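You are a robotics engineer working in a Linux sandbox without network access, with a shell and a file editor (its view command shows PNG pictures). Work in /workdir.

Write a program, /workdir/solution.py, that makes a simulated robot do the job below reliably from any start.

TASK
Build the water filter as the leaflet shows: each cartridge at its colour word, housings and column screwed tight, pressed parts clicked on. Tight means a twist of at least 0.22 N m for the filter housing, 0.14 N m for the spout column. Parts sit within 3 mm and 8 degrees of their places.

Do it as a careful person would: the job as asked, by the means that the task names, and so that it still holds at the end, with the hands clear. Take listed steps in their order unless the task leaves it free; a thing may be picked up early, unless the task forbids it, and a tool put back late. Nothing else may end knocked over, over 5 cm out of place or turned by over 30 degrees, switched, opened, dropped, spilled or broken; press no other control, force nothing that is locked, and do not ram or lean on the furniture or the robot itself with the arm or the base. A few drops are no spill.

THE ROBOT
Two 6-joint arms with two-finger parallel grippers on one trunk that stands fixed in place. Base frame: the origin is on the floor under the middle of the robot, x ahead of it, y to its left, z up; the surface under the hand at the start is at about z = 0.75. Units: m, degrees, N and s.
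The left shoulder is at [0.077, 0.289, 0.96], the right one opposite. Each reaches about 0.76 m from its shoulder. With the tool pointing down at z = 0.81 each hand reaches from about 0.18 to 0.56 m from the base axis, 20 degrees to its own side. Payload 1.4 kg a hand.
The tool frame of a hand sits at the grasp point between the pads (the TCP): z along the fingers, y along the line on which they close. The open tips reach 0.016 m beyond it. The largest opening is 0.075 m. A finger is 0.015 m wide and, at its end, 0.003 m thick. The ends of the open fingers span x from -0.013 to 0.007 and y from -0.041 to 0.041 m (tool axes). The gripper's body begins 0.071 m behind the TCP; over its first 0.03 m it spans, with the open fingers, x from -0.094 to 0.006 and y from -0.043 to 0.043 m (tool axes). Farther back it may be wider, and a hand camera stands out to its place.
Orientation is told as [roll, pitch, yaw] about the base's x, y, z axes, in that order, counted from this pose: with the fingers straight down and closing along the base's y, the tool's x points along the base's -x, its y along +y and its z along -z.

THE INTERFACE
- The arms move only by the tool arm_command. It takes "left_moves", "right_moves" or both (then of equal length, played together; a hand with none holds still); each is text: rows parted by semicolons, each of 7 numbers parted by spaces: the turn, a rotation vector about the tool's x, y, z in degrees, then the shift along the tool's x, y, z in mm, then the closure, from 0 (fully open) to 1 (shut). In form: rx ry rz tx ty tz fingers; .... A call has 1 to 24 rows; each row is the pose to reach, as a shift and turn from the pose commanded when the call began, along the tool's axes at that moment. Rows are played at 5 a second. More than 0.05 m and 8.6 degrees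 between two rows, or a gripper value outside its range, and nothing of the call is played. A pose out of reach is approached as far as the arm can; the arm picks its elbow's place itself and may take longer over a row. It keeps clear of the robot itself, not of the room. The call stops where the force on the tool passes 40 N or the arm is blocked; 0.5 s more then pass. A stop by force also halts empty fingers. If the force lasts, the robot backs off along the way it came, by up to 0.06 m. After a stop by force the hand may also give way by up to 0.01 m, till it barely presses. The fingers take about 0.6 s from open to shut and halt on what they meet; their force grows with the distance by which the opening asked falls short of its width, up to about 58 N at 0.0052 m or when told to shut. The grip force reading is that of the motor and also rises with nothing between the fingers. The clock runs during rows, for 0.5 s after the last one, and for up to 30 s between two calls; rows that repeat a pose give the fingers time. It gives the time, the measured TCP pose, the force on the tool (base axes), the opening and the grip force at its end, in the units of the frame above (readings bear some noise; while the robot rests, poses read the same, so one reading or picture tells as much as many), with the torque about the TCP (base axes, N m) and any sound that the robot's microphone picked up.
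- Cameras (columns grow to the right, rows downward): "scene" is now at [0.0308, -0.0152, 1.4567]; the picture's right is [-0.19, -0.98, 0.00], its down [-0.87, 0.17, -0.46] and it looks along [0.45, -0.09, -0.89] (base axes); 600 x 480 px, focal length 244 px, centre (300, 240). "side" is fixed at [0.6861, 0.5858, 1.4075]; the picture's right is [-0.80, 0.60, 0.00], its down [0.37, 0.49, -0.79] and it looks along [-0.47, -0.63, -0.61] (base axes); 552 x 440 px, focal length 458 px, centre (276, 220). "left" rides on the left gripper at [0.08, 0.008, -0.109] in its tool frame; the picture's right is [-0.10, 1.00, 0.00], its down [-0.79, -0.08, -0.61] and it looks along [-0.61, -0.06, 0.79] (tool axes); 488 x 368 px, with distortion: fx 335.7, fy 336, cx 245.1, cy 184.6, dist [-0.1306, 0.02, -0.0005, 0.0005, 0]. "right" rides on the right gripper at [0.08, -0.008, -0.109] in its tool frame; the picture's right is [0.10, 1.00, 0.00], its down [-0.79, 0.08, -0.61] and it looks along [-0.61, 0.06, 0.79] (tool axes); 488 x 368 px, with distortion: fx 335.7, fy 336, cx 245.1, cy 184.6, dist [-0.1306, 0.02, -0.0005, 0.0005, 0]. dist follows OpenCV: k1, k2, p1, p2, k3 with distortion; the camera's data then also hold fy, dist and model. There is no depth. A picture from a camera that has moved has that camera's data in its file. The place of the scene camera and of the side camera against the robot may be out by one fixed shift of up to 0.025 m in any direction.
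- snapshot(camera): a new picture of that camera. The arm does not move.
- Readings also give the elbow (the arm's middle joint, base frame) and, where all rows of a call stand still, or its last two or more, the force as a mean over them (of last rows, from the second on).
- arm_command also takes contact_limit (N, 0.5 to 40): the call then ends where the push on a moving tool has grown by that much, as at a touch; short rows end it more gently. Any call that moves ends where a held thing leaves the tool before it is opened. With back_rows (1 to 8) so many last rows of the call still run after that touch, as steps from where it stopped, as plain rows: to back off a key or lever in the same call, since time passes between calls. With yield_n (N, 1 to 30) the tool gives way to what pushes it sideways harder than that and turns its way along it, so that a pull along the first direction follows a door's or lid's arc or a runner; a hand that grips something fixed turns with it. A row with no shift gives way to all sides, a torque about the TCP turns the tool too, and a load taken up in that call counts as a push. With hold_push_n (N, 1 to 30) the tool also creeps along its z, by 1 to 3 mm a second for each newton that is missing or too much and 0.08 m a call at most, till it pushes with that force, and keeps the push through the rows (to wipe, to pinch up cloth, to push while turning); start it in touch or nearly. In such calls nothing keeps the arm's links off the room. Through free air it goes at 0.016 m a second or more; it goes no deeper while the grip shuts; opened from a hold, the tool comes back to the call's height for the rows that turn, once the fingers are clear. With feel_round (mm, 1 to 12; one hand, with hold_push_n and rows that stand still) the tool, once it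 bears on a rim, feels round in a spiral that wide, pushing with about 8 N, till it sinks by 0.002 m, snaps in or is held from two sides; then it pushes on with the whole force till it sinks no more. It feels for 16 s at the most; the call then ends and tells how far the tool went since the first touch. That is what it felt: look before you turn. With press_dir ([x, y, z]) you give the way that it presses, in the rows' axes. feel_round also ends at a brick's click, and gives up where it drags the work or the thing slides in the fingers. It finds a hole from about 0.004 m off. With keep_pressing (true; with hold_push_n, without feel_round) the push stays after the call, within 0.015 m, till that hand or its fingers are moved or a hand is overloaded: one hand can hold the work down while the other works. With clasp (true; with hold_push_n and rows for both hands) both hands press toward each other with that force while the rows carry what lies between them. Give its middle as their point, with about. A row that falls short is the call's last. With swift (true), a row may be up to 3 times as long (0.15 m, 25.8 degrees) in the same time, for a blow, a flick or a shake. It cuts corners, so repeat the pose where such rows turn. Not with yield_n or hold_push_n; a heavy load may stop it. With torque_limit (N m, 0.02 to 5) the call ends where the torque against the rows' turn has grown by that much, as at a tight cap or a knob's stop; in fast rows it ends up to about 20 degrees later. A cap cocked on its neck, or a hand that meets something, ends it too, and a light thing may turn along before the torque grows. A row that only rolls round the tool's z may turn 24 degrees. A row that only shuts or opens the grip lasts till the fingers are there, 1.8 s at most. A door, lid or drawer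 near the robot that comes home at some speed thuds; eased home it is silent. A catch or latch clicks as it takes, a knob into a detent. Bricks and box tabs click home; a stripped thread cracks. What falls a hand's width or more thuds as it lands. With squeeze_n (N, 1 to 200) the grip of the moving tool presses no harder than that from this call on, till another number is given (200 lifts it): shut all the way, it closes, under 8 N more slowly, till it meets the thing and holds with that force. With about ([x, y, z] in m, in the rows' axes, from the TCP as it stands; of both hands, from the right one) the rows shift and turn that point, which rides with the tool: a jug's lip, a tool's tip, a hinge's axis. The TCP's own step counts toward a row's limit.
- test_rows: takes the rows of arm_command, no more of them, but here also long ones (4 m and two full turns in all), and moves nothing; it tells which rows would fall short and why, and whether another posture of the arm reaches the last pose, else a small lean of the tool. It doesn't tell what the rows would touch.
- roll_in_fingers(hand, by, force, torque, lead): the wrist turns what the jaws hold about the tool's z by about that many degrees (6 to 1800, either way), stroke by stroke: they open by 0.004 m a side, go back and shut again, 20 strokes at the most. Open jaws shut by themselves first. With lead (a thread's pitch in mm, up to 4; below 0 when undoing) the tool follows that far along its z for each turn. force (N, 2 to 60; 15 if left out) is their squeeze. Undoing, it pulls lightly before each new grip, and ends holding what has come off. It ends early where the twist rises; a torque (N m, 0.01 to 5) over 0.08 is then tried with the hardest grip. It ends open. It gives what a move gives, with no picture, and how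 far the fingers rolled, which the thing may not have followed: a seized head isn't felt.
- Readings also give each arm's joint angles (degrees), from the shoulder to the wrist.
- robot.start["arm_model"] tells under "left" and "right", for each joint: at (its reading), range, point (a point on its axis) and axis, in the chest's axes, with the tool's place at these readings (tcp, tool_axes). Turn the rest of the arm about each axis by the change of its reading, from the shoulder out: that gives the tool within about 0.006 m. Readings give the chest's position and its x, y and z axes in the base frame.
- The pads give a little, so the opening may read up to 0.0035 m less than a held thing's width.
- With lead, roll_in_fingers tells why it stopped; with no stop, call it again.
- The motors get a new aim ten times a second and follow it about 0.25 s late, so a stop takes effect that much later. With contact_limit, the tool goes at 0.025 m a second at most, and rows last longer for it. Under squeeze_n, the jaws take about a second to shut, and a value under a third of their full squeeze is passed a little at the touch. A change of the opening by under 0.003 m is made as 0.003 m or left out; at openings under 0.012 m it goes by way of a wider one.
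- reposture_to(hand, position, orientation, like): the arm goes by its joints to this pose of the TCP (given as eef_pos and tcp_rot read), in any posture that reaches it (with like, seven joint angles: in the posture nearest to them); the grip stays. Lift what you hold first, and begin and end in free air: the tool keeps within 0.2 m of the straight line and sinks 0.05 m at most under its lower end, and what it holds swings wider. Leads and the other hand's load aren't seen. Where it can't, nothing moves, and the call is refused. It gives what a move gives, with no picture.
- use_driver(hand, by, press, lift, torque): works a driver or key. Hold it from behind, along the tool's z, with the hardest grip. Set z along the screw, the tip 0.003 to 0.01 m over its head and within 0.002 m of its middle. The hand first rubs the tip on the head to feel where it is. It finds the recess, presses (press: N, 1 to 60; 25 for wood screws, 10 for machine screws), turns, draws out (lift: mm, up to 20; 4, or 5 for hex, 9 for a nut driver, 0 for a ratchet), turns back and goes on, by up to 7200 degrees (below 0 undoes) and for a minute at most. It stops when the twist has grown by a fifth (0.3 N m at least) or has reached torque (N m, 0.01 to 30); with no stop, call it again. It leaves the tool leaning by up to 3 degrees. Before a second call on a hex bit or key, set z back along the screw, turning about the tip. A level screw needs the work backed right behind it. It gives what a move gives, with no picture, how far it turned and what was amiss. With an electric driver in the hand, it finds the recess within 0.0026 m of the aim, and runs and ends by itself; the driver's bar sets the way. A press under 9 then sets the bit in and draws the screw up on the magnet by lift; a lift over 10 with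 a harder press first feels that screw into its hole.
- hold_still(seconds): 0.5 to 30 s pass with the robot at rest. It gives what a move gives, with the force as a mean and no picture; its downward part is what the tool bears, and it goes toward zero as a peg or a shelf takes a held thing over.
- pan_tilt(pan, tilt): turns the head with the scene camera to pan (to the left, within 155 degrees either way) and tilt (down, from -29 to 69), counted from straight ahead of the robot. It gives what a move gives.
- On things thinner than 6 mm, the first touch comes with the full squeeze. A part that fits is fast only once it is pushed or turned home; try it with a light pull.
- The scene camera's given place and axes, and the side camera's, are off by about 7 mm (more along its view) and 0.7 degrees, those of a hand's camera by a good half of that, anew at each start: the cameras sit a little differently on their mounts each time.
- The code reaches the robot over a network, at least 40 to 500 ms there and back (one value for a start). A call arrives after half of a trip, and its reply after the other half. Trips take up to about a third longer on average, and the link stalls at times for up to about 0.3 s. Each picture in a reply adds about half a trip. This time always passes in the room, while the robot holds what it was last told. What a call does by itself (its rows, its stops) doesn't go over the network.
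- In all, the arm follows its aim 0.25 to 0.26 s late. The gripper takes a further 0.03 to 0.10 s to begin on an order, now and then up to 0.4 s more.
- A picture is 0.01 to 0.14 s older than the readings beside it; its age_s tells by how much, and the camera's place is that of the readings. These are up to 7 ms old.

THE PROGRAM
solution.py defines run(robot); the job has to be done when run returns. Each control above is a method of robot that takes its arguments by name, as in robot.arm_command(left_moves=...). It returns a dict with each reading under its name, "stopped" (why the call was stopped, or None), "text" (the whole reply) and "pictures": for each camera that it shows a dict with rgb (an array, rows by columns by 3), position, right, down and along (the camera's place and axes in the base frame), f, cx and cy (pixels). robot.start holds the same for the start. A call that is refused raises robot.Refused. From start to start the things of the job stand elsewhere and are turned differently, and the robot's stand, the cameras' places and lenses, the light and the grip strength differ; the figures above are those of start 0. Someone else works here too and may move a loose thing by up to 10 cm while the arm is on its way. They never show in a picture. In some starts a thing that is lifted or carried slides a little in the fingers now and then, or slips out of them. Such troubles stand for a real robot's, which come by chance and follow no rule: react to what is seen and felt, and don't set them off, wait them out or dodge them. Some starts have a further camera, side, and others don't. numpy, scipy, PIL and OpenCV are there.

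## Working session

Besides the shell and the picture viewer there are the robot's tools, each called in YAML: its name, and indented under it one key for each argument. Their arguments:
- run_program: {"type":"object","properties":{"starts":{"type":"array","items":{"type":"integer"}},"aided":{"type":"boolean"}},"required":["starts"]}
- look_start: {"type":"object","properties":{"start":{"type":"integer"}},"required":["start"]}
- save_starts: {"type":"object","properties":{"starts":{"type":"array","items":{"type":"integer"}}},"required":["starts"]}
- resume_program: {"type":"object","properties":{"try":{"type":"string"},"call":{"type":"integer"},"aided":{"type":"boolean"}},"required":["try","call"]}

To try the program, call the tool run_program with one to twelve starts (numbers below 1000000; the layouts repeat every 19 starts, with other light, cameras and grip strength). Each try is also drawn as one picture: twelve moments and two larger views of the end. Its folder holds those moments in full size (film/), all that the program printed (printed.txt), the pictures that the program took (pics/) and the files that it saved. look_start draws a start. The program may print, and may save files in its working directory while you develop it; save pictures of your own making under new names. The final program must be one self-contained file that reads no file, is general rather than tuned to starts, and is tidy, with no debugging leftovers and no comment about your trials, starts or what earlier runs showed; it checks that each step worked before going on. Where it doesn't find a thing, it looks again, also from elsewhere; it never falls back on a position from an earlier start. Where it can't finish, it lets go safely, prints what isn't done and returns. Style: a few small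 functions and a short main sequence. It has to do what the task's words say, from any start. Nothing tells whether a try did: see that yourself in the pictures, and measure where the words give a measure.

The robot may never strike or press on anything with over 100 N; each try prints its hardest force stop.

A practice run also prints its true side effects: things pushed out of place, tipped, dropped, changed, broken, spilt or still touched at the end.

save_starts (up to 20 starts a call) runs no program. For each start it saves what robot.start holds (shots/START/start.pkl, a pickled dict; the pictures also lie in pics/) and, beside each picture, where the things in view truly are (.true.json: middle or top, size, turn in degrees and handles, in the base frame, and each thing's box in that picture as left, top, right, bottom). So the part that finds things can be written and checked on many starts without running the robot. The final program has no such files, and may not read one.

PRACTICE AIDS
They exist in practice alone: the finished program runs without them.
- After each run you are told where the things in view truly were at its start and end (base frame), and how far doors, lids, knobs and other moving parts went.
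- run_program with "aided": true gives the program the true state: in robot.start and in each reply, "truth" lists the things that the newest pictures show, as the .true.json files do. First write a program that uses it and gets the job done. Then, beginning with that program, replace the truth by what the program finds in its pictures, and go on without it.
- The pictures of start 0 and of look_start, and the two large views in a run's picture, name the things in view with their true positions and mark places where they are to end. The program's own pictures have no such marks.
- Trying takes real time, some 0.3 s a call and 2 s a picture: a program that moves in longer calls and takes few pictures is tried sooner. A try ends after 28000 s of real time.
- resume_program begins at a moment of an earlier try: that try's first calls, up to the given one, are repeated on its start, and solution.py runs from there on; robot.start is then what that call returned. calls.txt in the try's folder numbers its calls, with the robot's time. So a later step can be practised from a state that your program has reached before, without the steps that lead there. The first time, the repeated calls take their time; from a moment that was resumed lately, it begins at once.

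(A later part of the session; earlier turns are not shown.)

```bash
cd /workdir && cat src/e_hand.py src/f_shapes.py src/g_find.py
```

```text
# ---------------------------------------------------------------- one arm

FRICTION = rad([.27, .8, .58, .42, .35, .35])
STIFFNESS = np.array([80, 80, 80, 10, 10, 10])
BACKLASH = rad([.07, 0, 0, 0, 0, 0])
OPEN = 75 * MM


def camera_pose(picture):
    u, _, v = np.linalg.svd(np.c_[picture['right'], picture['down'], picture['along']])
    return frame(u @ v, picture['position'])


class Hand:
    """One arm. It takes and gives true poses, and leads each joint by as much as friction holds it back."""

    def __init__(self, robot, rig, side):
        self.robot, self.rig, self.side, self.root = robot, rig, side, Rig.ROOT[side]
        self.outward, self.way, self.read, self.opening = np.sign(self.root[1, 3]), np.zeros(6), None, OPEN
        self.trusted, self.aligned, self.brightest, self.load = True, False, 0, None
        self.note(robot.start)
        self.aim = self.read.copy()
        self.mount = inv(self.root @ forward(self.read)) @ camera_pose(robot.start['pictures'][side])

    def note(self, reply):
        turned = Rotation.from_euler('xyz', reply[self.side + '_tcp_rot'], degrees=True).as_matrix()
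        self.note_pose(frame(turned @ DOWN, reply[self.side + '_eef_pos']))
        self.width, self.torque = reply[self.side + '_width'], reply[self.side + '_ft_torque'][2]

    def note_pose(self, T):
        read = inverse(inv(self.root) @ T)
        if self.read is not None:
            self.way = np.where(abs(read - self.read) > rad(.15), np.sign(read - self.read), self.way)
        self.read, self.q = read, read - BACKLASH * self.way

    def pose(self):
        return self.rig.tool(self.side, self.q)

    def joints(self, T):
        return self.rig.joints(self.side, T)

    def azimuth(self, point):
        return np.degrees(np.arctan2(*(point - self.root[:3, 3])[1::-1]))

    def reaches(self, T):
        q = self.joints(T)
        return bool(np.all((q > LOW) & (q < HIGH))
                    and (T[0, 3] > .38 or clearance(self.root @ forward(q), gripper_balls(OPEN), TRUNK) > 0))

    def nearest(self, T, inward=0):
        """The pose drawn in toward the shoulder, and farther in or leaning forward where it is out of reach."""
        out = unit((T[:3, 3] - self.root[:3, 3]) * [1, 1, 0])
        for back, lean in sorted(itertools.product(range(-60, 201, 15), range(0, 41, 8)), key=lambda c: abs(c[0]) + 3 * c[1]):
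            pose = frame(twist([*np.cross(out, UP) * rad(lean), 0, 0, 0])[:3, :3] @ T[:3, :3], T[:3, 3] - out * (inward + back * MM))
            if self.reaches(pose) and self.joints(pose)[2] > LOW[2] + rad(4):
                return pose

    def send(self, aims, **options):
        """Plays these joint aims as rows."""
        back, rows = inv(forward(self.aim)), []
        for aim in aims:
            x = untwist(back @ forward(aim))
            rows.append(' '.join(f'{v:.3f}' for v in (*np.degrees(x[:3]), *x[3:] / MM, 1 - self.opening / OPEN)))
        reply = self.robot.arm_command(**{self.side + '_moves': '; '.join(rows)}, **options)
        self.note(reply)
        self.aim = aims[-1].copy()
        if reply['stopped'] or any('out of reach' in key for key in reply):
            self.aim, self.trusted = self.read.copy(), False
        return reply

    def play(self, *aims, rest=1, **options):
        """Goes through these joint aims, and rests at the last."""
        rows = [self.aim]
        for aim in aims:
            rows += in_steps(rows[-1], aim)
        rows = rows[1:] + rows[-1:] * rest
        for k in range(0, len(rows), 24):
            reply = self.send(rows[k:k + 24], **options)
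            if reply['stopped']:
                break
        return reply

    def follow(self, poses, free=True, **options):
        """Moves through these poses. After a free move, the joints' lag shows where the aim really is."""
        start, at, aims, lead = self.q, self.q.copy(), [], self.aim - self.q
        for pose in poses:
            q = np.clip(self.joints(pose), LOW - .02, HIGH + .02)
            going = abs(q - at) > rad(.07)
            lead[going], at[going] = (FRICTION * np.sign(q - at))[going], q[going]
            aims.append(q + lead)
        reply = self.play(*aims, **options)
        if reply['stopped'] and not options:
            raise Mishap(reply['stopped'])
        if free and not reply['stopped']:
            slid = (abs(self.q - start) > rad(1)) & (abs(lead) == FRICTION)
            self.aim += slid * (.5 if self.trusted else 1) * (self.q + lead - self.aim)
            self.aim, self.trusted = self.q + np.clip(self.aim - self.q, -1.3 * FRICTION, 1.3 * FRICTION), True
        return reply

    def path(self, goals, step=35 * MM):
        poses = [self.pose()]
        for goal in goals:
            poses += sweep(self.root, poses[-1], goal, step)
            poses += poses[-1:] * (step > 20 * MM and goal is not goals[-1])
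        return poses[1:]

    def go(self, *goals, step=35 * MM, **options):
        return self.follow(self.path(goals, step), **options)

    def strain(self, T, force):
        """The joint aims with which the hand, at the pose T, pushes down on what it holds with this force."""
        q = self.joints(T)
        return q - force * self.motion(q)[:, 2] / STIFFNESS

    def motion(self, q):
        """How the foot of the held thing moves with each joint."""
        feet = np.array([(self.rig.tool(self.side, q + d) @ self.load.local)[:3, 3] for d in np.eye(7, 6) * 1e-6])
        return (feet[:6] - feet[6]) / 1e-6

    def jaws(self, width, rest=3, **options):
        self.opening = min(width, OPEN)
        return self.play(rest=rest, **options)

    def look(self):
        """A new picture. The first ones with open fingers also tell how the camera sits on the hand."""
        picture = self.robot.snapshot(camera=self.side)['pictures'][self.side]
        self.note_pose(camera_pose(picture) @ inv(self.mount))
        if not self.aligned and self.width > OPEN - MM / 2:
            self.brightest = np.maximum(self.brightest, picture['rgb'])
            self.aligned = any(self.rig.see_fingers(self, View({**picture, 'rgb': rgb}, self.rig.camera(self)))
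                               for rgb in (picture['rgb'], self.brightest))
        view = View(picture, self.rig.camera(self))
        view.gripper, view.hand, view.q = view.project(gripper_pieces(self.width), self.pose()), self, self.q
        view.mask()
        return view


class Mishap(Exception):
    """A step did not go as meant."""


def in_steps(start, end):
    """Joint aims from start to end, near enough to each other for one row each."""
    x = untwist(inv(forward(start)) @ forward(end))
    count = int(max(norm(x[:3]) / rad(8), norm(x[3:]) / (46 * MM))) + 1
    return [start + (end - start) * k / count for k in range(1, count + 1)]


def sweep(root, start, end, step):
    """Poses from start to end, eased, on an arc round the arm's first joint."""
    def polar(T):
        x, y, z = T[:3, 3] - root[:3, 3]
        return np.array([np.hypot(x, y), np.arctan2(y, x), z]), turn(2, -np.arctan2(y, x)) @ T[:3, :3]

    (a, Ra), (b, Rb) = polar(start), polar(end)
    roll = inverse(inv(root) @ end)[5] - inverse(inv(root) @ start)[5]
    lean = Rotation.from_matrix(Ra.T @ Rb @ turn(2, -roll)).as_rotvec()
    length = norm((b - a) * [1, max(a[0], b[0]), 1])
    count = int(1.25 * max(length / step, (norm(lean) + abs(roll - b[1] + a[1])) / rad(7.5))) + 1
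    poses = []
    for t in np.arange(1, count + 1) / count:
        t = .5 * t + .5 * t * t * (3 - 2 * t)
        out, swing, z = a + (b - a) * t
        R = turn(2, swing) @ Ra @ cv2.Rodrigues(lean * t)[0] @ turn(2, roll * t)
        poses.append(frame(R, root[:3, 3] + [out * np.cos(swing), out * np.sin(swing), z]))
    return poses

# ---------------------------------------------------------------- the parts' shapes

# Two chroma figures and their tolerance; how red, green and blue change on leaving the colour (0: any way);
# and the brightness, against the bright parts of a picture, at which a pixel surely hasn't and surely has it.
Colour = namedtuple('Colour', 'red green tolerance cue shade', defaults=((0, 0, 0), (-1, 0)))
BLUE = Colour(-.14, -.23, .13, (.9, 0, -.9))
ORANGE = Colour(.3, .14, .11, (-1, 1, 0))
RED = Colour(.5, 0, .2, (-1, 1, 0))
GREEN = Colour(-.27, .19, .16, (1.3, -1.3, 0))
BLACK = Colour(0, -.02, .12, (.58, .58, .58), (.45, .3))
WHITE = Colour(.01, .02, .08, shade=(.27, .4))
PALE = Colour(0, 0, .08, shade=(.12, .25))
MIRROR = Colour(0, 0, 9)
CLEAR = None


class Shape:
    """Upright drums (bottom, top, radius, colour) and tubes (centre line, radius, colour), in millimetres."""

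    def __init__(self, drums=(), tubes=()):
        self.drums = [(low * MM, high * MM, radius * MM, colour) for low, high, radius, colour in drums]
        self.tubes = [(np.array(line) * MM, radius * MM, colour) for line, radius, colour in tubes]
        corners = [circle(UP * z, drum[2], 0, 12)[0] for drum in self.drums for z in drum[:2]]
        corners += [line + way * radius for line, radius, _ in self.tubes for way in (*np.eye(3), *-np.eye(3))]
        self.corners = np.vstack(corners)
        self.height, self.hidden = self.corners[:, 2].max(), -1
        self.keyed = bool(drums and tubes)
        self.core = Shape(drums) if self.keyed else self
        self.radius = norm(self.core.corners[:, :2], axis=1).max()

    def sunk(self, depth):
        """The same shape, of which nothing shows below this height."""
        shape = copy.copy(self)
        shape.hidden = depth
        return shape

    def visible(self, points, eye):
        rays = points[:, None] + unit(eye - points)[:, None] * np.geomspace(MM, .12, 24)[:, None]
        away, z = np.hypot(rays[..., 0], rays[..., 1]), rays[..., 2]
        hits = [(z > low - 1e-5) & (z < high + 1e-5) & (away < radius - MM / 10) for low, high, radius, _ in self.drums]
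        return (points[:, 2] > self.hidden) & ~(np.any(hits, axis=(0, 2)) if hits else np.False_)

    def blocks(self, T):
        """The room that the shape takes at the pose T."""
        rods = [(UP * low, UP * high, radius) for low, high, radius, _ in self.drums]
        rods += [(line[0], line[-1] * [1, 1, 0] + UP * line[:, 2].max(), radius) for line, radius, _ in self.tubes]
        rods = rods if self.drums else [(UP * self.height, UP * self.height, self.radius)]
        return [block(*carry(T, [a, b]), radius, radius * norm(np.cross(T[:3, :3] @ unit(b - a), UP))) for a, b, radius in rods]

    def outline(self, eye):
        """The edges that show from the point eye."""
        lines, tubes = [], list(self.tubes)
        for k, (low, high, radius, colour) in enumerate(self.drums):
            if colour is CLEAR:
                continue
            count = 24 if radius > 8 * MM else 12
            top = circle(UP * high, radius, colour.cue, count)
            covered = k + 1 < len(self.drums) and self.drums[k + 1][2] > radius - MM
            lines.append((*top[:2], np.tile(UP, (count, 1)), top[3]) if covered else top)
            if k == 0 or any(colour.cue):
                lines.append(circle(UP * low, radius, colour.cue, count))
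            if high - low > 7 * MM:
                count = 3 + int((high - low) / (12 * MM))
                tubes.append((np.linspace(low + 2 * MM, high - 2 * MM, count)[:, None] * UP, radius, colour))
        for line, radius, colour in tubes:
            along, toward = unit(np.gradient(line, axis=0)), eye - line
            toward -= along * (toward * along).sum(1, keepdims=True)
            for side in (-1, 1):
                out = unit(side * np.cross(along, unit(toward)) + toward * radius / (toward ** 2).sum(1, keepdims=True))
                lines.append((line + out * radius, along, out, np.ones((len(line), 3)) * colour.cue))
        outline = join(lines)
        shown = self.visible(outline[0], eye)
        return tuple(column[shown] for column in outline)

    def skin(self, eye):
        """Points on the faces that show from the point eye, by colour."""
        facing = np.arctan2(eye[1], eye[0]) + np.array([-.6, 0, .6])
        facing = np.c_[np.cos(facing), np.sin(facing), np.zeros(3)]
        patches = [(line + unit(eye - line) * radius, colour) for line, radius, colour in self.tubes]
        for low, high, radius, colour in self.drums:
            wall = [facing * radius + UP * (low + (high - low) * t) for t in (.3, .7)] * int(high - low > 7 * MM)
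            patches.append((np.vstack(wall + [circle(UP * (high + MM / 50), radius * .65, 0, 6)[0]]), colour))
        skins = {colour: np.vstack([points for points, other in patches if other == colour]) for _, colour in patches}
        skins = [(points[self.visible(points, eye)], colour) for colour, points in skins.items() if colour not in (CLEAR, MIRROR)]
        return [skin for skin in skins if len(skin[0])]


def arc(x, z, radius, start, end, count):
    return [(x + radius * np.cos(a), 0, z + radius * np.sin(a)) for a in rad(np.linspace(start, end, count))]


def cartridge(colour):
    return Shape([(0, 94, 19, colour), (94, 100, 19, PALE), (100, 108, 5.7, PALE)])


# How many there are, the heights at which to grip, the squeeze, and the headings of the grip for a part with a front.
Part = namedtuple('Part', 'shape count levels squeeze turns', defaults=(None,))
WALL = 25.8 * MM
PARTS = {
    'housing': Part(Shape([(0, 10, 27, BLUE), (10, 115, 26.5, CLEAR), (115, 132.5, 16.8, BLUE)]), 3, (77, 126), 35),
    'orange cartridge': Part(cartridge(ORANGE), 1, (70, 90), 30),
    'black cartridge': Part(cartridge(BLACK), 1, (70, 90), 30),
    'white cartridge': Part(cartridge(WHITE), 1, (70, 90), 30),
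    'cap': Part(Shape([(.8, 13.7, 11.8, BLUE)]), 3, (10,), 50),
    'knob': Part(Shape([(.7, 16, 13, GREEN)]), 1, (11,), 50),
    'limiter': Part(Shape([(1, 19.7, 6.2, RED)]), 1, (17.5,), 20),
    'seal': Part(Shape(tubes=[([(x, z, 2) for x, _, z in arc(0, 0, WALL / MM, 0, 350, 36)], 2.15, BLACK)]), 3, (-1, 1), 8),
    'column': Part(Shape([(0, 55, 15, MIRROR), (55, 60, 9.5, PALE), (60, 73, 5.5, PALE)]), 1, (42,), 30),
    'elbow': Part(Shape([(0, 34, 14.5, PALE), (34, 37, 12, PALE)],
                        [([(x, 0, 30) for x in (16, 18, 20)], 6.5, PALE), ([(x, 0, 30) for x in (23, 25, 27)], 5, PALE)]),
                  1, (22,), 50, (180, 165, 195, 150, 210, 0, 15, -15)),
    'strainer': Part(Shape([(1, 19.5, 6.4, PALE)]), 1, (17.5,), 20),
    'spout': Part(Shape([(0, 27, 9.6, MIRROR), (27, 29.5, 7, PALE), (29.5, 62, 4.2, MIRROR)],
                        [(arc(21, 67.5, 21, 180, 90, 5) + [(31, 0, 88.5), (40, 0, 88.5)] + arc(50, 75.5, 13, 90, 0, 4)
                          + [(63, 0, 70), (63, 0, 65)], 4.2, MIRROR)]), 1, (55,), 50, (180, 0)),
}

# ---------------------------------------------------------------- finding shapes in pictures

def likeness(view, colour):
    """How well each pixel has this colour, from 0 to 1. The dark grey fingers give the white balance."""
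    if 'chroma' not in view.maps:
        fingers = np.zeros(view.grey.shape, np.uint8)
        for piece in view.gripper[[1, 4]]:
            cv2.fillConvexPoly(fingers, cv2.convexHull(piece.round().astype(np.int32)), 1)
        grey = view.rgb[(fingers > 0) & (view.grey < np.percentile(view.grey[fingers > 0], 70))].mean(0) + 3
        r, g, b = np.moveaxis(view.rgb * grey.mean() / grey, 2, 0)
        total = r + g + b
        view.maps['chroma'] = (r - g) / (total + 12), (g - b) / (total + 12), total / np.percentile(total, 90)
    if colour not in view.maps:
        red, green, shade = view.maps['chroma']
        like = np.exp(-((red - colour.red) ** 2 + (green - colour.green) ** 2) ** 2 / colour.tolerance ** 4)
        view.maps[colour] = like * np.clip((shade - colour.shade[0]) / (colour.shade[1] - colour.shade[0]), 0, 1)
    return view.maps[colour]


def edge_maps(view):
    """For eight directions, one below the other: how surely an edge across that direction runs by each pixel."""
    if 'edges' not in view.maps:
        rgb = cv2.GaussianBlur(view.rgb, (0, 0), .7)
        gx, gy = (cv2.Sobel(rgb, -1, *d) / 8 / (rgb.mean(2, keepdims=True) + 15) for d in ((1, 0), (0, 1)))
        across = [norm(gx * np.cos(a) + gy * np.sin(a), axis=2) for a in np.arange(8, dtype=np.float32) * np.pi / 8]
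        maps = [np.clip((across[k] - 1.5 * across[k - 4] - .005) / .04, 0, 1) for k in range(8)]
        view.maps['edges'] = cv2.dilate(np.vstack(maps), np.ones((3, 3)))
    return view.maps['edges']


def colour_score(view, shape, T, shifts):
    """For each shift of the pose T, how well the worst of the shape's colours suits the picture."""
    scores = [np.ones(len(shifts))]
    for points, colour in shape.skin(carry(inv(T), view.pose[:3, 3])):
        pixels, seen = view.sight(points, T, shifts)
        scores.append(((sample(likeness(view, colour), pixels) * seen).sum(1) + .3) / (seen.sum(1) + .5))
    return np.min(scores, 0)


def edge_score(view, shape, T, shifts):
    """For each shift of the pose T, how much of the shape's outline is there and how much of it is in sight."""
    outline = shape.outline(carry(inv(T), view.pose[:3, 3]))
    way = (np.arctan2(*view.normals(outline, T).T[::-1]) * 8 / np.pi).round() % 8
    pixels, seen = view.sight(outline[0], T, shifts)
    pixels[..., 1] += way * len(view.grey)
    return (sample(edge_maps(view), pixels) * seen).sum(1) / (seen.sum(1) + 3), seen.mean(1)


def weight(view, T):
    """How much a view tells of a thing at the pose T."""
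    return min(1, (.3 / norm(view.pose[:3, 3] - T[:3, 3])) ** 2)


def grid(cells, step):
    line = (np.arange(cells) - (cells - 1) / 2) * step
    return np.array([(x, y, 0) for x in line for y in line])


def scan(views, shape, T, tiles, cells=30, step=3 * MM):
    """How well the shape suits all the views at each place of a grid of tiles round the pose T: places and scores."""
    shifts = grid(cells, step)
    middles = (np.moveaxis(np.indices((*tiles, 1)), 0, -1)[:, :, 0] - np.subtract((*tiles, 1), 1) / 2) * cells * step
    total, weights = np.zeros((2, tiles[0] * cells, tiles[1] * cells))
    for view in views:
        score, share = np.zeros((2, *total.shape))
        for i, j in np.ndindex(*tiles):
            at, tile = frame(p=middles[i, j]) @ T, np.s_[i * cells:(i + 1) * cells, j * cells:(j + 1) * cells]
            seen = view.sight(UP[None] * shape.height / 2, at, shifts)[1][:, 0] if weight(view, at) > .3 else [0]
            if np.mean(seen) > .1:
                suits = colour_score(view, shape, at, shifts)
                edges, seen = edge_score(view, shape, at, shifts) if (suits * seen).max() > .3 else (0, seen)
                score[tile], share[tile] = np.reshape([suits * edges, seen ** 2 * weight(view, at)], (2, cells, cells))
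        total += cv2.dilate(score, np.ones((3, 3))) * share
        weights += share
    score = cv2.GaussianBlur(total / (weights + .5), (0, 0), .7)
    places = (middles[:, None, :, None] + shifts.reshape(cells, 1, cells, 3)).reshape(*total.shape, 3)
    return T[:3, 3] + places, score - cv2.GaussianBlur(score, (0, 0), 24 * MM / step)


def best_heading(views, shape, T):
    """The pose T, turned so that the shape's nozzle or hook suits the views best."""
    def suits(T):
        found = [(edge_score(view, shape, T, grid(5, 1.5 * MM)), weight(view, T)) for view in views]
        return sum((edges * seen).max() * share for (edges, seen), share in found)

    return max((T @ flat(0, 0, 0, rad(degrees)) for degrees in range(0, 360, 6)), key=suits)


def fit(view, shape, T, doubt, reaches=(8, 4, 2)):
    """Fits a shape to a picture from near the pose T. Gives the pose, how well it suits and how much is in sight."""
    def outline(T):
        return shape.outline(carry(inv(T), view.pose[:3, 3]))

    T = T @ twist(adjust(view, T, doubt, lambda T, reach: edge_matches(view, outline(T), T, reach), reaches)[0])
    lines = outline(T)
    pixels, normals, contrast = view.edges(lines, T, 3)
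    seen = np.isfinite(contrast)
    misses = ((view.project(lines[0], T) - pixels) * normals).sum(1)
    edges = np.minimum(contrast / .12, 1) * np.exp(-(misses / (.8 + .1 / norm(view.pose[:3, 3] - T[:3, 3]))) ** 2)
    return T, edges[seen].sum() / (seen.sum() + 3) * colour_score(view, shape, T, grid(1, 0))[0], seen.mean()
```

```bash
cd /workdir && cat src/dev.py src/explib.py src/exp13.py src/exp14.py src/hang.py; cat off.py vis.py t6.py
```

```text
import pickle,time,traceback
np.set_printoptions(precision=2,suppress=True,linewidth=200)
LOG=[];TRUTH={};_out=open('dev.txt','w')
def say(*a): print(*a,file=_out,flush=True)
def save(): pickle.dump(LOG,open('log.pkl','wb'))
def extra(r):
    return {k:v for k,v in r.items() if not(k.startswith(('left_','right_','chest','head')) or k in('text','time_s','truth','pictures','stopped') or 'allow a turn' in k or 'so far' in k)}
def truth(r,name): return [t for t in r.get('truth',[]) if name in t['name']]
class Spy:
    def __init__(s,robot): s.r=robot;s.start=robot.start;s.Refused=robot.Refused;s.n=0;s.last=robot.start;s.truth=robot.start.get('truth',[])
    def __getattr__(s,name):
        def call(**k):
            r=getattr(s.r,name)(**k);s.n+=1;s.truth=r.get('truth',s.truth)
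            if name=='snapshot': s.pic=r['pictures'][k['camera']]
            else:
                s.last=r;o={a:b for a,b in k.items() if not a.endswith('_moves')}
                LOG.append(('call',s.n,name,k,{a:b for a,b in r.items() if a!='pictures'}))
                if r.get('stopped') or extra(r): say('   #%d %.0fs'%(s.n,r['time_s']),name,o,r.get('stopped') or '',extra(r) or '')
            return r
        return call
_look=Hand.look
def look(h):
    v=_look(h);v.n=h.robot.n
    LOG.append(('snap',h.robot.n,h.side,dict(pic=h.robot.pic,q=h.q.copy(),mount=h.mount,x=h.rig.x.copy(),P=h.rig.P.copy(),width=h.width,truth=h.robot.truth)));return v
Hand.look=look
def snapx(rig):
    [l for l in LOG if l[0]=='snap'][-1][3]['x2']=rig.x.copy()
def calibrate(rig,H,first):
    sg=1 if H.side=='left' else -1;rims=base_rims(SOCKETS+[INLET,OUTLET])
    H.go(tool([.3,sg*.13-.05,.97],5,-sg*30));v=H.look();sc,B=seek_base(v)
    if first: rig.loosen_base(30,10,B)
    say(H.side,H.aligned,sc,rig.see_base(H,v,rims,(12,5,3,2),B),rig.x[48:]);c=rig.base()[:3,3];az=np.degrees(np.arctan2(*(c-H.root[:3,3])[[1,0]]))
    for pit,dy,z,back in((10,-50,.92,.06),(25,0,.92,.07),(0,60,.92,.02),(40,-30,.9,.06),(15,30,.88,.02)):
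        yaw=az+dy*-sg;T=tool(c*[1,1,0]+[-back*np.cos(rad(yaw)),-back*np.sin(rad(yaw)),z],pit,yaw)
        if not H.reaches(T): say('unreach');continue
        H.go(T);pre=inv(H.pose)@rig.base();v=H.look();ok=rig.see_base(H,v,rims,(10,4,2));snapx(rig);e=untwist(pre@inv(inv(H.pose)@rig.base()));say(ok,np.degrees(e[:3]),e[3:]*1000,(H.pose[:3,3]-T[:3,3])*1000)
    H.go(frame(p=[0,0,.1])@H.pose)
def home(H):
    sg=1 if H.side=='left' else -1;H.go(tool([.28,sg*.36,1.0],10,0))

RIMS=base_rims(SOCKETS+[INLET,OUTLET])
def up(T,z): return frame(p=[0,0,z])@T
def over(T,z): return up(T,max(0,z-T[2,3]))
def azim(H,p): return np.degrees(np.arctan2(*(np.array(p[:2])-H.root[:2,3])[::-1]))
def deg(T): x=untwist(T);return np.r_[np.degrees(x[:3]),x[3:]*1000].round(1)
def lean(T): return np.degrees(T[:2,2]).round(1)
def pick(H,name,p,g,pitch,yaw,squeeze,safe=.96,opening=None,doubt=spread((1,1,8),(6,6,1.5)),pyaw=np.pi):
    sh=SHAPES[name];T=flat(*p,pyaw);gp=lambda T:tool(carry(T,[0,0,g]),pitch,yaw)@frame(p=[0,0,-.01])
    H.closure=0;hover=up(gp(T),sh.height-g+.03)
    H.go(over(H.pose,safe),over(hover,safe),hover);v=H.look();T1,q,s=fit(v,sh,T,doubt,(14,8,4,2));say(name,'seen',q,s,(T1[:3,3]-p)*1000,lean(T1))
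    if q<.25: raise RuntimeError('not seen')
    T=flat(*T1[:3,3],np.arctan2(T1[1,0],T1[0,0]))
    if opening: H.jaws(opening)
    H.go(up(gp(T),.015),step=.02);H.go(gp(T),step=.008);say(' at grasp',(H.pose[:3,3]-gp(T)[:3,3])*1000)
    r=H.jaws(0,squeeze_n=squeeze);r=H.send([H.aim]*5);say(' width',H.width,r[H.side+'_gripper_force'])
    H.held=inv(H.pose)@T;H.held[1,3]=0;H.shape=sh
    H.go(up(H.pose,.04),step=.015);inhand(H)
def inhand(H):
    v=H.look();T,q,s=fit(v,H.shape,H.pose@H.held,spread((3,3,5),(3,3,2)));new=inv(H.pose)@T;say(' in hand q %.2f seen %.2f'%(q,s),deg(new@inv(H.held)),'lean',lean(T),'width',H.width)
    LOG[-1][3]['fit']=(H.shape,T)
    if q>.2:H.held=new
    v.hide(H.shape.corners,T);return v
def aimat(H,place,z,pitch,yaw):
    R=tool([0,0,0],pitch,yaw)[:3,:3];a=(R@H.held[:3,2]);ax=np.cross(a,UP);R=Rotation.from_rotvec(ax).as_matrix()@R
    return frame(R,carry(H.rig.base(),place)+UP*z-R@H.held[:3,3])
def off(H,place): return (carry(inv(H.rig.base())@H.pose@H.held,[0,0,0])-place)*1000
def bring(H,place,z,pitch,yaw,safe=.96,rims=RIMS,tol=1,dxy=(0,0,0)):
    T=aimat(H,place,z+.012,pitch,yaw);H.go(over(H.pose,safe),over(T,safe),T)
    H.rig.loosen_base(1,.4);b0=H.rig.base();v=inhand(H);ok=H.rig.see_base(H,v,rims,(8,4,2));snapx(H.rig);say(' base',ok,deg(inv(b0)@H.rig.base()),'off',off(H,place))
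    place=place+np.array(dxy)*MM;T=aimat(H,place,z,pitch,yaw)
    for k in range(6):
        H.go(T,step=.006);e=off(H,place);say('  off',e,lean(H.pose@H.held))
        if norm(e[:2])<tol:break
        if k<5:H.go(up(T,.008))
def state(H,place,tag):
    r=H.reply;say(' ',tag,off(H,place),'lean',lean(H.pose@H.held),'F',r[H.side+'_ft_force'],r[H.side+'_ft_torque'],'w',H.width,'stop',r['stopped'])
def press(H,n,rows=10,**k):
    d=H.pose[:3,:3].T@-UP
    return H.send([H.aim]*rows,hold_push_n=n,press_dir=[round(float(x),4) for x in d],**k)
def leave(H,opening,dz=.05):
    H.jaws(opening);H.send([H.aim]*2);T=up(H.pose,dz);H.go(T,step=.015);say('  left',(H.pose[:3,3]-T[:3,3])*1000)
def tr(H,*names):
    H.look()
    for n in names: say('  truth',[(t['name'],t['centre'],t['yaw'],t['tilt'],t['foot_top_z']) for t in truth({'truth':H.robot.truth},n)])
def mark(L,R): LOG.append(('mark',L.robot.n,L.rig.x.copy(),L.rig.P.copy(),[dict((k,v) for k,v in vars(H).items() if k in('way','read','q','closure','trust','aligned','aim','mount','held')) for H in(L,R)]));say('MARK',L.robot.n)
def resume(robot,blob):
    robot=Spy(robot);n,x,P,hs=pickle.loads(zlib.decompress(base64.b85decode(blob)));robot.n=n;rig=Rig();rig.x,rig.P=x,P;out=[]
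    for side,d in zip(('left','right'),hs):
        H=Hand.__new__(Hand);H.robot,H.rig,H.side,H.root=robot,rig,side,Rig.ROOT[side];vars(H).update(d)
        if side+'_width' in robot.start: H.note(robot.start)
        else: H.width=OPEN*(1-H.closure)
        out.append(H)
    return robot,rig,*out
def run(robot):
    try: main(robot)
    except Exception: say(traceback.format_exc());print('EXC')
    for l in LOG:
        if l[0]=='snap' and 'fit' in l[3]: l[3]['fit']=([k for k,v in SHAPES.items() if v is l[3]['fit'][0]][0],l[3]['fit'][1])
    save()
def push(H,T,place,n,rest=4):
    p=carry(H.pose@H.held,[0,0,0]);T=T.copy();T[2,3]+=p[2]-carry(T@H.held,[0,0,0])[2]
    return H.play(H.strain(T,carry(T@H.held,[0,0,0]),-UP*n)+FRICTION*np.sign(H.rig.joints(H.side,up(T,-.01))-H.rig.joints(H.side,T))*(n>0),rest=rest)
def pecks(H,S,entry,depth,pit,yaw,offs):
    for o in offs:
        d=inv(H.rig.base())[:3,:3]@turn(2,rad(yaw))@np.array([o[0],o[1],0])*MM
        H.go(aimat(H,S+d,entry+.012,pit,yaw));H.go(aimat(H,S+d,entry+.003,pit,yaw),step=.004);e=off(H,S)
        H.go(aimat(H,S+d,entry-depth,pit,yaw),step=.002,free=False);state(H,S,f'peck {o} {e}')
        if o is not offs[-1]: H.go(up(H.pose,.01),free=False)
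def hover(H,S,z,pit,yaw,safe,rims):
    T=aimat(H,S,z+.012,pit,yaw);H.go(over(H.pose,safe),over(T,safe),T);H.rig.loosen_base(1,.4);b0=H.rig.base();v=inhand(H);ok=H.rig.see_base(H,v,rims,(8,4,2));snapx(H.rig);say(' base',ok,deg(inv(b0)@H.rig.base()),'off',off(H,S))
def peer(H,p,d,pit,yaw): 
    T=tool(p,pit,yaw)@frame(p=[0,0,-d]);H.go(over(H.pose,T[2,3]),T);return H.look()
def pick2(H,name,p,g,pitch,yaw,squeeze,safe=.96,opening=None,doubt=spread((1,1,8),(6,6,1.5)),pyaw=np.pi):
    sh=SHAPES[name];T=flat(*p,pyaw);gp=lambda T:tool(carry(T,[0,0,g]),pitch,yaw)@frame(p=[0,0,-.01 if g<.04 else -.004])
    H.closure=0;hover=gp(T)@frame(p=[0,0,-.065])
    H.go(over(H.pose,safe),over(hover,safe),hover);v=H.look();T1,q,s=fit(v,sh,T,doubt,(14,8,4,2));say(name,'seen',q,s,(T1[:3,3]-p)*1000,lean(T1),np.degrees(np.arctan2(T1[1,0],T1[0,0])));LOG[-1][3]['fit']=(sh,T1)
    if q<.2: raise RuntimeError('not seen')
    T=flat(*T1[:3,3],np.arctan2(T1[1,0],T1[0,0]))
    if opening: H.jaws(opening)
    H.go(gp(T)@frame(p=[0,0,-.02]),step=.02);H.go(gp(T),step=.008);say(' at grasp',(H.pose[:3,3]-gp(T)[:3,3])*1000)
    r=H.jaws(0,squeeze_n=squeeze);r=H.send([H.aim]*5);say(' width',H.width,r[H.side+'_gripper_force'])
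    H.held=inv(H.pose)@T;H.held[1,3]=0;H.shape=sh
    H.go(up(H.pose,.04),step=.015);inhand(H)
def grasp_at(T,g,pit,yaw): return tool(carry(T,[0,0,g]),pit,yaw)@frame(p=[0,0,-.01])
def take(H,name,p,g,pit,yaw,squeeze,opening,pyaw=np.pi,keyed=False,safe=.93):
    sh=SHAPES[name];T=flat(*p,pyaw);H.closure=0;hover=up(grasp_at(T,g,pit,yaw),sh.height-g+.035)
    H.go(over(H.pose,safe),over(hover,safe),hover);v=H.look()
    if name=='knob':
        sft=np.array([(x,y,0) for x in range(-120,120,4) for y in range(-120,120,4)])*MM;sc=colour_score(v,sh,T,sft);best=sft[sc>sc.max()-.03].mean(0);say('knob shift',best*1000,sc.max());T=frame(p=best)@T
        if norm(best)>.02: hover=frame(p=best)@hover;H.go(hover);v=H.look()
    T1,q,s=fit(v,sh,T,spread((1,1,8),(6,6,1)),(14,8,4,2));say(name,'seen %.2f'%q,(T1[:3,3]-T[:3,3])*1000,lean(T1),np.degrees(np.arctan2(T1[1,0],T1[0,0])));LOG[-1][3]['fit']=(sh,T1)
    T=flat(*T1[:3,3],np.arctan2(T1[1,0],T1[0,0]))
    if keyed: yaw=np.degrees(np.arctan2(-T[1,0],-T[0,0]))
    G=grasp_at(T,g,pit,yaw);H.closure=1-opening/OPEN;H.go(up(G,sh.height-g+.015),step=.02);H.go(G,step=.008);say(' at grasp',(H.pose[:3,3]-G[:3,3])*1000)
    r=H.jaws(0,squeeze_n=squeeze);r=H.send([H.aim]*5);say(' width',H.width,r[H.side+'_gripper_force'])
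    H.held=inv(H.pose)@T;H.held[1,3]-=carry(H.held,[0,0,g])[1];H.shape=sh
    H.go(up(H.pose,.04),step=.01);inhand(H)
J2=np.array([0,1.,0,0,0,0])
def enter(H,S,entry,pit,yaw,depth=.007,need=.004):
    T=aimat(H,S,entry,pit,yaw);f=lambda q:carry(H.rig.tool(H.side,q)@H.held,[0,0,0]);q=H.rig.joints(H.side,T);goal=f(q);line=(f(q+J2*1e-3)-goal)/1e-3;rate=-line[2];line/=rate;bias=np.zeros(3);E=[]
    offs=[(0,0),(0,0),(1.5,0),(-1.5,0),(0,1.5),(0,-1.5)];k=0
    for n in range(30):
        o=turn(2,rad(yaw))@[*offs[k],0]*MM;P=frame(p=o+bias-line*.004)@T;H.go(up(P,.012),P,step=.006)
        at=f(H.q);miss=at+line*(at[2]-goal[2])-goal-o;E.append(miss[:2].round(4)*1000)
        if norm(miss)>.0011: bias-=.4*miss;continue
        a=H.aim.copy();a[1]=H.q[1]+FRICTION[1];H.send([a+J2*(at[2]-goal[2]+depth)/rate*j/4 for j in(1,2,3,4,4)]);say('    ',*E);E=[];state(H,S,f'peck {offs[k]}')
        if f(H.q)[2]<goal[2]-need: return True
        k+=1
        if k==len(offs): return False
        H.go(up(H.pose,.008),free=False)
def force(H,S,pit,yaw,forces):
    T=aimat(H,S,0,pit,yaw)
    for n in forces:
        r=push(H,T,S,n,3);state(H,S,f'push {n}')
        if r.get('heard'): break
    push(H,T,S,0,2);state(H,S,'eased')
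def pull(H,S,n=-4):
    T=H.pose;H.play(H.strain(T,carry(T@H.held,[0,0,0]),-UP*n)+FRICTION*np.sign(H.rig.joints(H.side,up(T,.01))-H.q),rest=2);state(H,S,f'pull {n}')
def rowsto(H,Ts):
    back=inv(forward(H.aim));rows=[]
    for T in Ts:
        x=untwist(back@inv(H.root)@T);rows.append(' '.join(f'{v:.3f}' for v in (*np.degrees(x[:3]), *x[3:] / MM, H.closure)))
    return '; '.join(rows)
def main(robot):
    import re
    robot,rig,L,R=resume(robot,BLOB);H=R;pit=5;RS=base_rims(SOCKETS)
    H.go(over(H.pose,.93),tool([.36,-.25,.93],10,0))
    for p,y in((-30,0),(-15,0),(0,0),(5,0),(10,0),(20,0),(30,0),(45,0),(0,45),(30,45),(0,90),(30,90),(30,-90),(0,-110)):
        out=[]
        for z in(.77,.785,.8,.83,.86,.89):
            xs=np.arange(.35,.135,-.01);t=robot.r.test_rows(right_moves=rowsto(H,[tool([.35,-.25,.88],p,y)]+[tool([x,-.25,z],p,y) for x in xs]))['text'];m=re.search(r"\(row (\d+): (.*?); short by ([0-9.]+)",t)
            out.append('%.3f%s'%(xs[int(m[1])-2]+float(m[3]),'' if 'body' in m[2] else '*') if m else '-')
        say(p,y,*out)
    take(H,'knob',(.309,-.369,.754),.011,pit,-10,50,.05);hover(H,PIN,.011,pit,20,.93,RS);enter(H,PIN,.0095,pit,20);force(H,PIN,pit,20,(4,8,12,16,20,25));inhand(H);leave(H,.05,.05);H.look();mark(L,R)
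    pit=25;take(H,'column',(.4425,-.317,.754),.042,pit,0,30,.052);hover(H,OUTLET,.021,pit,85,.93,RS);enter(H,OUTLET,.0112,pit,85,.005,-1);mark(L,R)
    def stroke(z,n,**k):
        aims=[]
        for y in np.linspace(85,-25,17)[1:]:
            T=aimat(H,OUTLET,z,pit,y);T0=aimat(H,OUTLET,z,pit,y+1);aims.append(H.strain(T,carry(T@H.held,[0,0,0]),-UP*n)+FRICTION*np.sign(H.rig.joints(H.side,T)-H.rig.joints(H.side,T0)))
        H.play(*aims,**k);state(H,OUTLET,'stroke')
    stroke(.0112,2);pull(H,OUTLET);inhand(H);z=off(H,OUTLET)[2]*MM
    if z>.016: return
    for k in range(13):
        H.play(H.q);H.jaws(.045);H.send([H.aim]);H.go(aimat(H,OUTLET,z,pit,85));v=H.look();C,q,s=fit(v,SHAPES['column'],rig.base()@frame(p=OUTLET+UP*z),spread(.05,(1,1,3)));z=carry(inv(rig.base())@C,-OUTLET*[0,0,1])[2]
        say(k,'col q %.2f z %.1f'%(q,z*1000),[(t['yaw'],t['foot_top_z']) for t in truth({'truth':robot.truth},'column')]);H.jaws(0,squeeze_n=20);H.send([H.aim]*3);stroke(z,0,torque_limit=.15)
        if H.reply['stopped']: break
    mark(L,R)
    for sq in(20,30):
        H.play(H.q);H.jaws(.045);H.send([H.aim]);H.go(aimat(H,OUTLET,z,pit,40));H.jaws(0,squeeze_n=sq);H.send([H.aim]*3)
        for y in(37,34,31,28): H.go(aimat(H,OUTLET,z,pit,y),free=False);state(H,OUTLET,f'sq {sq} y {y} {np.degrees(np.arctan2(-H.pose[1,0],-H.pose[0,0])):.1f}')
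        H.look();say([(t['yaw'],t['foot_top_z']) for t in truth({'truth':robot.truth},'column')])
    H.play(H.q);leave(H,.05,.07);mark(L,R)
    pit=30;take(H,'spout',(.418,-.441,.754),.055,pit,0,50,.04,keyed=True,safe=.95);mark(L,R)
    S=OUTLET+UP*.060;hover(H,S,.013,pit,0,.96,RS);enter(H,S,.013,pit,0);force(H,S,pit,0,(4,8,12,16,20,25));inhand(H);leave(H,.04,.06);H.look();mark(L,R)
SURVEY=((.44,.05,20,-90),(.34,.05,10,-60),(.28,.15,20,60),(.28,.25,20,60),(.44,.25,20,90),(.52,.22,35,10),(.5,.38,35,0),(.34,.35,20,90),(.28,.35,20,-60),(.24,.45,10,-30),(.46,.46,25,-45),(.24,.25,-5,0))
def gaze(point,height,pitch,yaw):
    T=tool(point,pitch,yaw);eye=T[:3,:3]@[.08,0,-.109];ray=T[:3,:3]@[-.35,0,.937]
    return frame(p=-eye+ray*(height+eye[2])/ray[2])@T
VANT=((10,0),(30,0),(10,-50),(40,-30),(5,50),(20,35),(25,-60),(45,25),(50,0),(35,50))
def vantages(H,p):
    p=p+unit((H.root[:3,3]-p)*[1,1,0])*.04
    return [T for T in (gaze(p,.15,pit,azim(H,p)+dy*-np.sign(H.root[1,3])) for pit,dy in VANT) if H.reaches(T)]
def main(robot):
    robot=Spy(robot);rig=Rig();L,R=(Hand(robot,rig,s) for s in('left','right'))
    for H,sg in((L,1),(R,-1)): H.go(tool([.26,sg*.42,1.],10,sg*20))
    found=False
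    for H,sg in((R,-1),(L,1)):
        H.go(tool([.3,sg*.2,.96],10,-sg*30));H.look();say('aligned',H.aligned);H.closure=1
        spots=[rig.base()[:3,3]+UP*DECK]*3 if found else [np.array([x,y,.78]) for x,y in((.47,-.09),(.36,-.05),(.55,-.1),(.45,.1),(.45,-.25))]
        for k in range(10):
            vs=vantages(H,spots[k]);H.go(vs[k%2]);v=H.look();LOG[-1][3]['tag']='cal';sc,B=seek_base(v);say(H.side,'seek',sc,B[:2,3])
            if sc<1.4: continue
            if not found: rig.loosen_base(30,10,B)
            if rig.see_base(H,v,RIMS,(12,5,3,2),B): found=True;break
            spots.insert(k+1,B[:3,3]+UP*DECK)
        for T in vantages(H,rig.base()[:3,3]+UP*DECK)[:5]:
            H.go(T);v=H.look();LOG[-1][3]['tag']='cal';pre=inv(H.pose)@rig.base();ok=rig.see_base(H,v,RIMS,(10,4,2));snapx(rig);say(' ',ok,deg(pre@inv(inv(H.pose)@rig.base())),T[:3,3])
        for x,y,p,yaw in SURVEY:
            T=tool([x,sg*y,.955],p,sg*yaw)
            if not H.reaches(T): say('unreach',x,y);continue
            H.go(T);v=H.look();LOG[-1][3]['tag']='survey';say('  opp',rig.see_base(H,v,RIMS,(8,4,2)));snapx(rig)
        H.go(tool([.26,sg*.42,1.],10,sg*20))
    say(rig.x[48:]*1000,rig.words);mark(L,R)
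COLLAR=Shape([(0,14,23,CLEAR)])
def hanging(view,seat):
    poses=[np.eye(4)]+[flat(0,0,0,a)@frame(turn(1,-rad(16.5)),np.array([-1,0,7.5])*MM)  for a in rad(np.arange(0,360,15))]
    ring=circle(UP*2.5*MM,26*MM,0,48)[0];out=[]
    for T in poses:
        p=carry(T,ring);px=view.project(p,seat);ok=COLLAR.visible(p,carry(inv(seat),view.pose[:3,3]))&view.shows(px);out.append(sample(view.grey,px)[ok].mean())
    out=np.array(out);k=out.argmin();return (None if k==0 else rad(15*(k-1))),out[0],out[1:].min()
import glob,pickle,time,sys
for f in sorted(glob.glob('/workdir/src/[a-z]_*.py')): exec(compile(open(f).read(),f,'exec'))
from vis import show,tile
np.set_printoptions(precision=2,suppress=True,linewidth=200)
class H_: pass
def load(run): return pickle.load(open(f'/workdir/runs/{run}/log.pkl','rb'))
def mkview(l,x=None):
    d=l[3];rig=Rig();rig.x=(d.get('x2',d['x']) if x is None else x).copy();rig.P=d['P'].copy();h=H_();h.side=l[2];h.q=d['q'];h.mount=d['mount'];h.width=d['width']
    v=View(d['pic'],rig.camera(h));v.rig=rig;v.hand=h;v.tool=rig.tool(h.side,h.q);v.raw=d['pic']['rgb'];v.truth=d['truth'];v.n=l[1];v.side=l[2]
    v.gripper=v.project(gripper_pieces(h.width),v.tool);v.mask();v.q=h.q;v.tag=d.get('tag')
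    return v
def views(run): return [mkview(l) for l in load(run) if l[0]=='snap']
def label(im,t): 
    im=np.ascontiguousarray(im);cv2.putText(im,str(t),(4,18),0,.6,(255,255,0),2);return im
def mosaic(V,cols=4,s=1,out='v/a.png',pts=lambda v:()):
    tile([label(show(v.raw,None,s,gain=200/np.percentile(v.raw,97),pts=pts(v))[::-1,::-1],f'{k} #{v.n}') for k,v in V],out,cols)
def fitted(run,sel=None,cols=4,s=1,out='v/a.png'):
    S=[l for l in load(run) if l[0]=='snap'];V=[]
    for k,l in enumerate(S):
        if sel is None or k in sel: v=mkview(l);v.fit=l[3].get('fit');V.append((k,v))
    def pts(v):
        if not v.fit: return ()
        sh,T=SHAPES[v.fit[0]],v.fit[1];return [(v.project(sh.outline(carry(inv(T),v.pose[:3,3]))[0],T),(255,0,255))]
    mosaic(V,cols,s,out,pts);return len(S)
import numpy as np, cv2, pickle
from scipy.spatial.transform import Rotation as Ro
np.set_printoptions(precision=4,suppress=True,linewidth=200)
R0=np.diag([-1.,1,-1])
def rpy2R(r): return Ro.from_euler('xyz',r,degrees=True).as_matrix()@R0
def T_(R,p):
    T=np.eye(4);T[:3,:3]=R;T[:3,3]=p;return T
def ortho(M):
    u,_,v=np.linalg.svd(M);return u@v
def camT(pic): return T_(ortho(np.array([pic['right'],pic['down'],pic['along']]).T),pic['position'])
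def toolT(r,h): return T_(rpy2R(r[h+'_tcp_rot']),r[h+'_eef_pos'])
def expT(x): return T_(Ro.from_rotvec(x[:3]).as_matrix(),x[3:6])
def logT(T): return np.r_[Ro.from_matrix(T[:3,:3]).as_rotvec(),T[:3,3]]
def proj(pic,T,P):
    c=(np.asarray(P)-T[:3,3])@T[:3,:3]; x=c[...,0]/c[...,2]; y=c[...,1]/c[...,2]
    k1,k2,p1,p2,k3=pic.get('dist',np.zeros(5)); r2=x*x+y*y; s=1+k1*r2+k2*r2*r2
    return np.stack([pic['f']*(x*s+2*p1*x*y+p2*(r2+2*x*x))+pic['cx'],pic.get('fy',pic['f'])*(y*s+p1*(r2+2*y*y)+2*p2*x*y)+pic['cy']],-1)
def rays(pic,T,uv):
    K=np.array([[pic['f'],0,pic['cx']],[0,pic.get('fy',pic['f']),pic['cy']],[0,0,1]])
    n=cv2.undistortPoints(np.asarray(uv,float).reshape(-1,1,2),K,np.array(pic.get('dist',np.zeros(5)),float)).reshape(-1,2)
    return np.c_[n,np.ones(len(n))]@T[:3,:3].T
def onplane(pic,T,uv,z):
    d=rays(pic,T,uv); return T[:3,3]+d*((z-T[2,3])/d[:,2:3])
def snaps(path):
    return [(l[1],l[2],l[3],l[4]['pictures'][l[1]]) for l in pickle.load(open(path,'rb')) if l[0]=='snap']
def show(rgb,out,s=3,box=None,grid=None,gain=1.5,pts=()):
    im=np.clip(rgb*float(gain),0,255).astype(np.uint8); x0,y0,x1,y1=box or (0,0,im.shape[1],im.shape[0])
    im=cv2.resize(im[y0:y1,x0:x1],None,fx=s,fy=s,interpolation=cv2.INTER_CUBIC)
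    for P,col in pts:
        for u,v in np.reshape(P,(-1,2)):
            if np.isfinite(u+v) and abs(u)+abs(v)<1e4: cv2.circle(im,(int(((u-x0+.5)*s-.5)*16),int(((v-y0+.5)*s-.5)*16)),14,col,-1,cv2.LINE_AA,4)
    if grid:
        for x in range(-(-x0//grid)*grid,x1,grid): cv2.putText(im,str(x),(int((x-x0+.5)*s),12),0,.4,(255,255,0)); cv2.line(im,(int((x-x0+.5)*s),0),(int((x-x0+.5)*s),20),(255,255,0))
        for y in range(-(-y0//grid)*grid,y1,grid): cv2.putText(im,str(y),(0,int((y-y0+.5)*s)),0,.4,(255,255,0)); cv2.line(im,(0,int((y-y0+.5)*s)),(20,int((y-y0+.5)*s)),(255,255,0))
    if out: cv2.imwrite(out,im[...,::-1])
    return im
def tile(ims,out,cols,rot=False):
    h=max(i.shape[0] for i in ims);w=max(i.shape[1] for i in ims)
    W=np.zeros((h*(-(-len(ims)//cols)),w*cols,3),np.uint8)
    for k,i in enumerate(ims):
        if rot: i=i[::-1,::-1]
        W[k//cols*h:k//cols*h+i.shape[0],k%cols*w:k%cols*w+i.shape[1]]=i
    cv2.imwrite(out,W[...,::-1])
from off import *
NAME={'housing':'filter housing','orange cartridge':'mineral','black cartridge':'carbon','white cartridge':'sediment','cap':'cartridge cap','limiter':'limiter','seal':'seal','column':'column','elbow':'elbow','strainer':'strainer'}
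BOX=np.array([(x,y,z) for x in(-125,125) for y in(-63,63) for z in(0,35)])*MM
for run in sys.argv[1:]:
  L=load(run);S=[l for l in L if l[0]=='snap'];m=[l for l in L if l[0]=='mark'][-1];x=m[2].copy();x[18:24]=x[42:48]=0
  V=[mkview(l,x) for l in S];TR={(t['name'],*t['centre']):t for v in V for t in v.truth}.values();B=[t for t in TR if t['name']=='filter base'][0];base=V[0].rig.base();off=flat(*B['centre'][:2],.75,rad(B['yaw']))@inv(base)
  V=[v for v in V if v.tag=='survey'];things=[];t0=time.time();print(run,len(V))
  for name,sh in SHAPES.items():
    for v in V: v.mask([carry(base,BOX)]+[carry(T,s.corners) for s,T in things])
    t=time.time();P,M=scan(V,sh.core,flat(.47,0,.758 if name=='seal' else .753),(8,15));out=[];t=time.time()-t
    M[(abs(carry(inv(base),P)[...,:2])<[.125,.063]).all(-1)]=0;n=3 if name in('cap','seal','housing') else 1
    for k in range(n+1):
        for s,T in things: M[norm(P[...,:2]-T[:2,3],axis=-1)<max(s.radius+sh.radius-.008,.015)]=0
        ij=np.unravel_index(M.argmax(),M.shape);T=flat(*P[ij]);e=''
        if k<n:
            if sh.keyed: T=best_heading([v for v in V if v.sight(UP[None]*.02,T)[1][0]],sh,T);e='y%d'%np.degrees(heading(off@T))
            things.append((sh,T));c=[np.array(t['centre'][:2])-(off@T)[:2,3] for t in TR if NAME.get(name,'zz') in t['name']]
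            if c: e+='%+d%+d'%tuple(min(c,key=norm)*1000)
        out.append(('(%d,%d)'%tuple((off@T)[:2,3]*1000) if k==n or not c else '')+'%.2f%s'%(M[ij],e))
    print('  ',name[:6],*out,end=';')
  print('\n',time.time()-t0)
```

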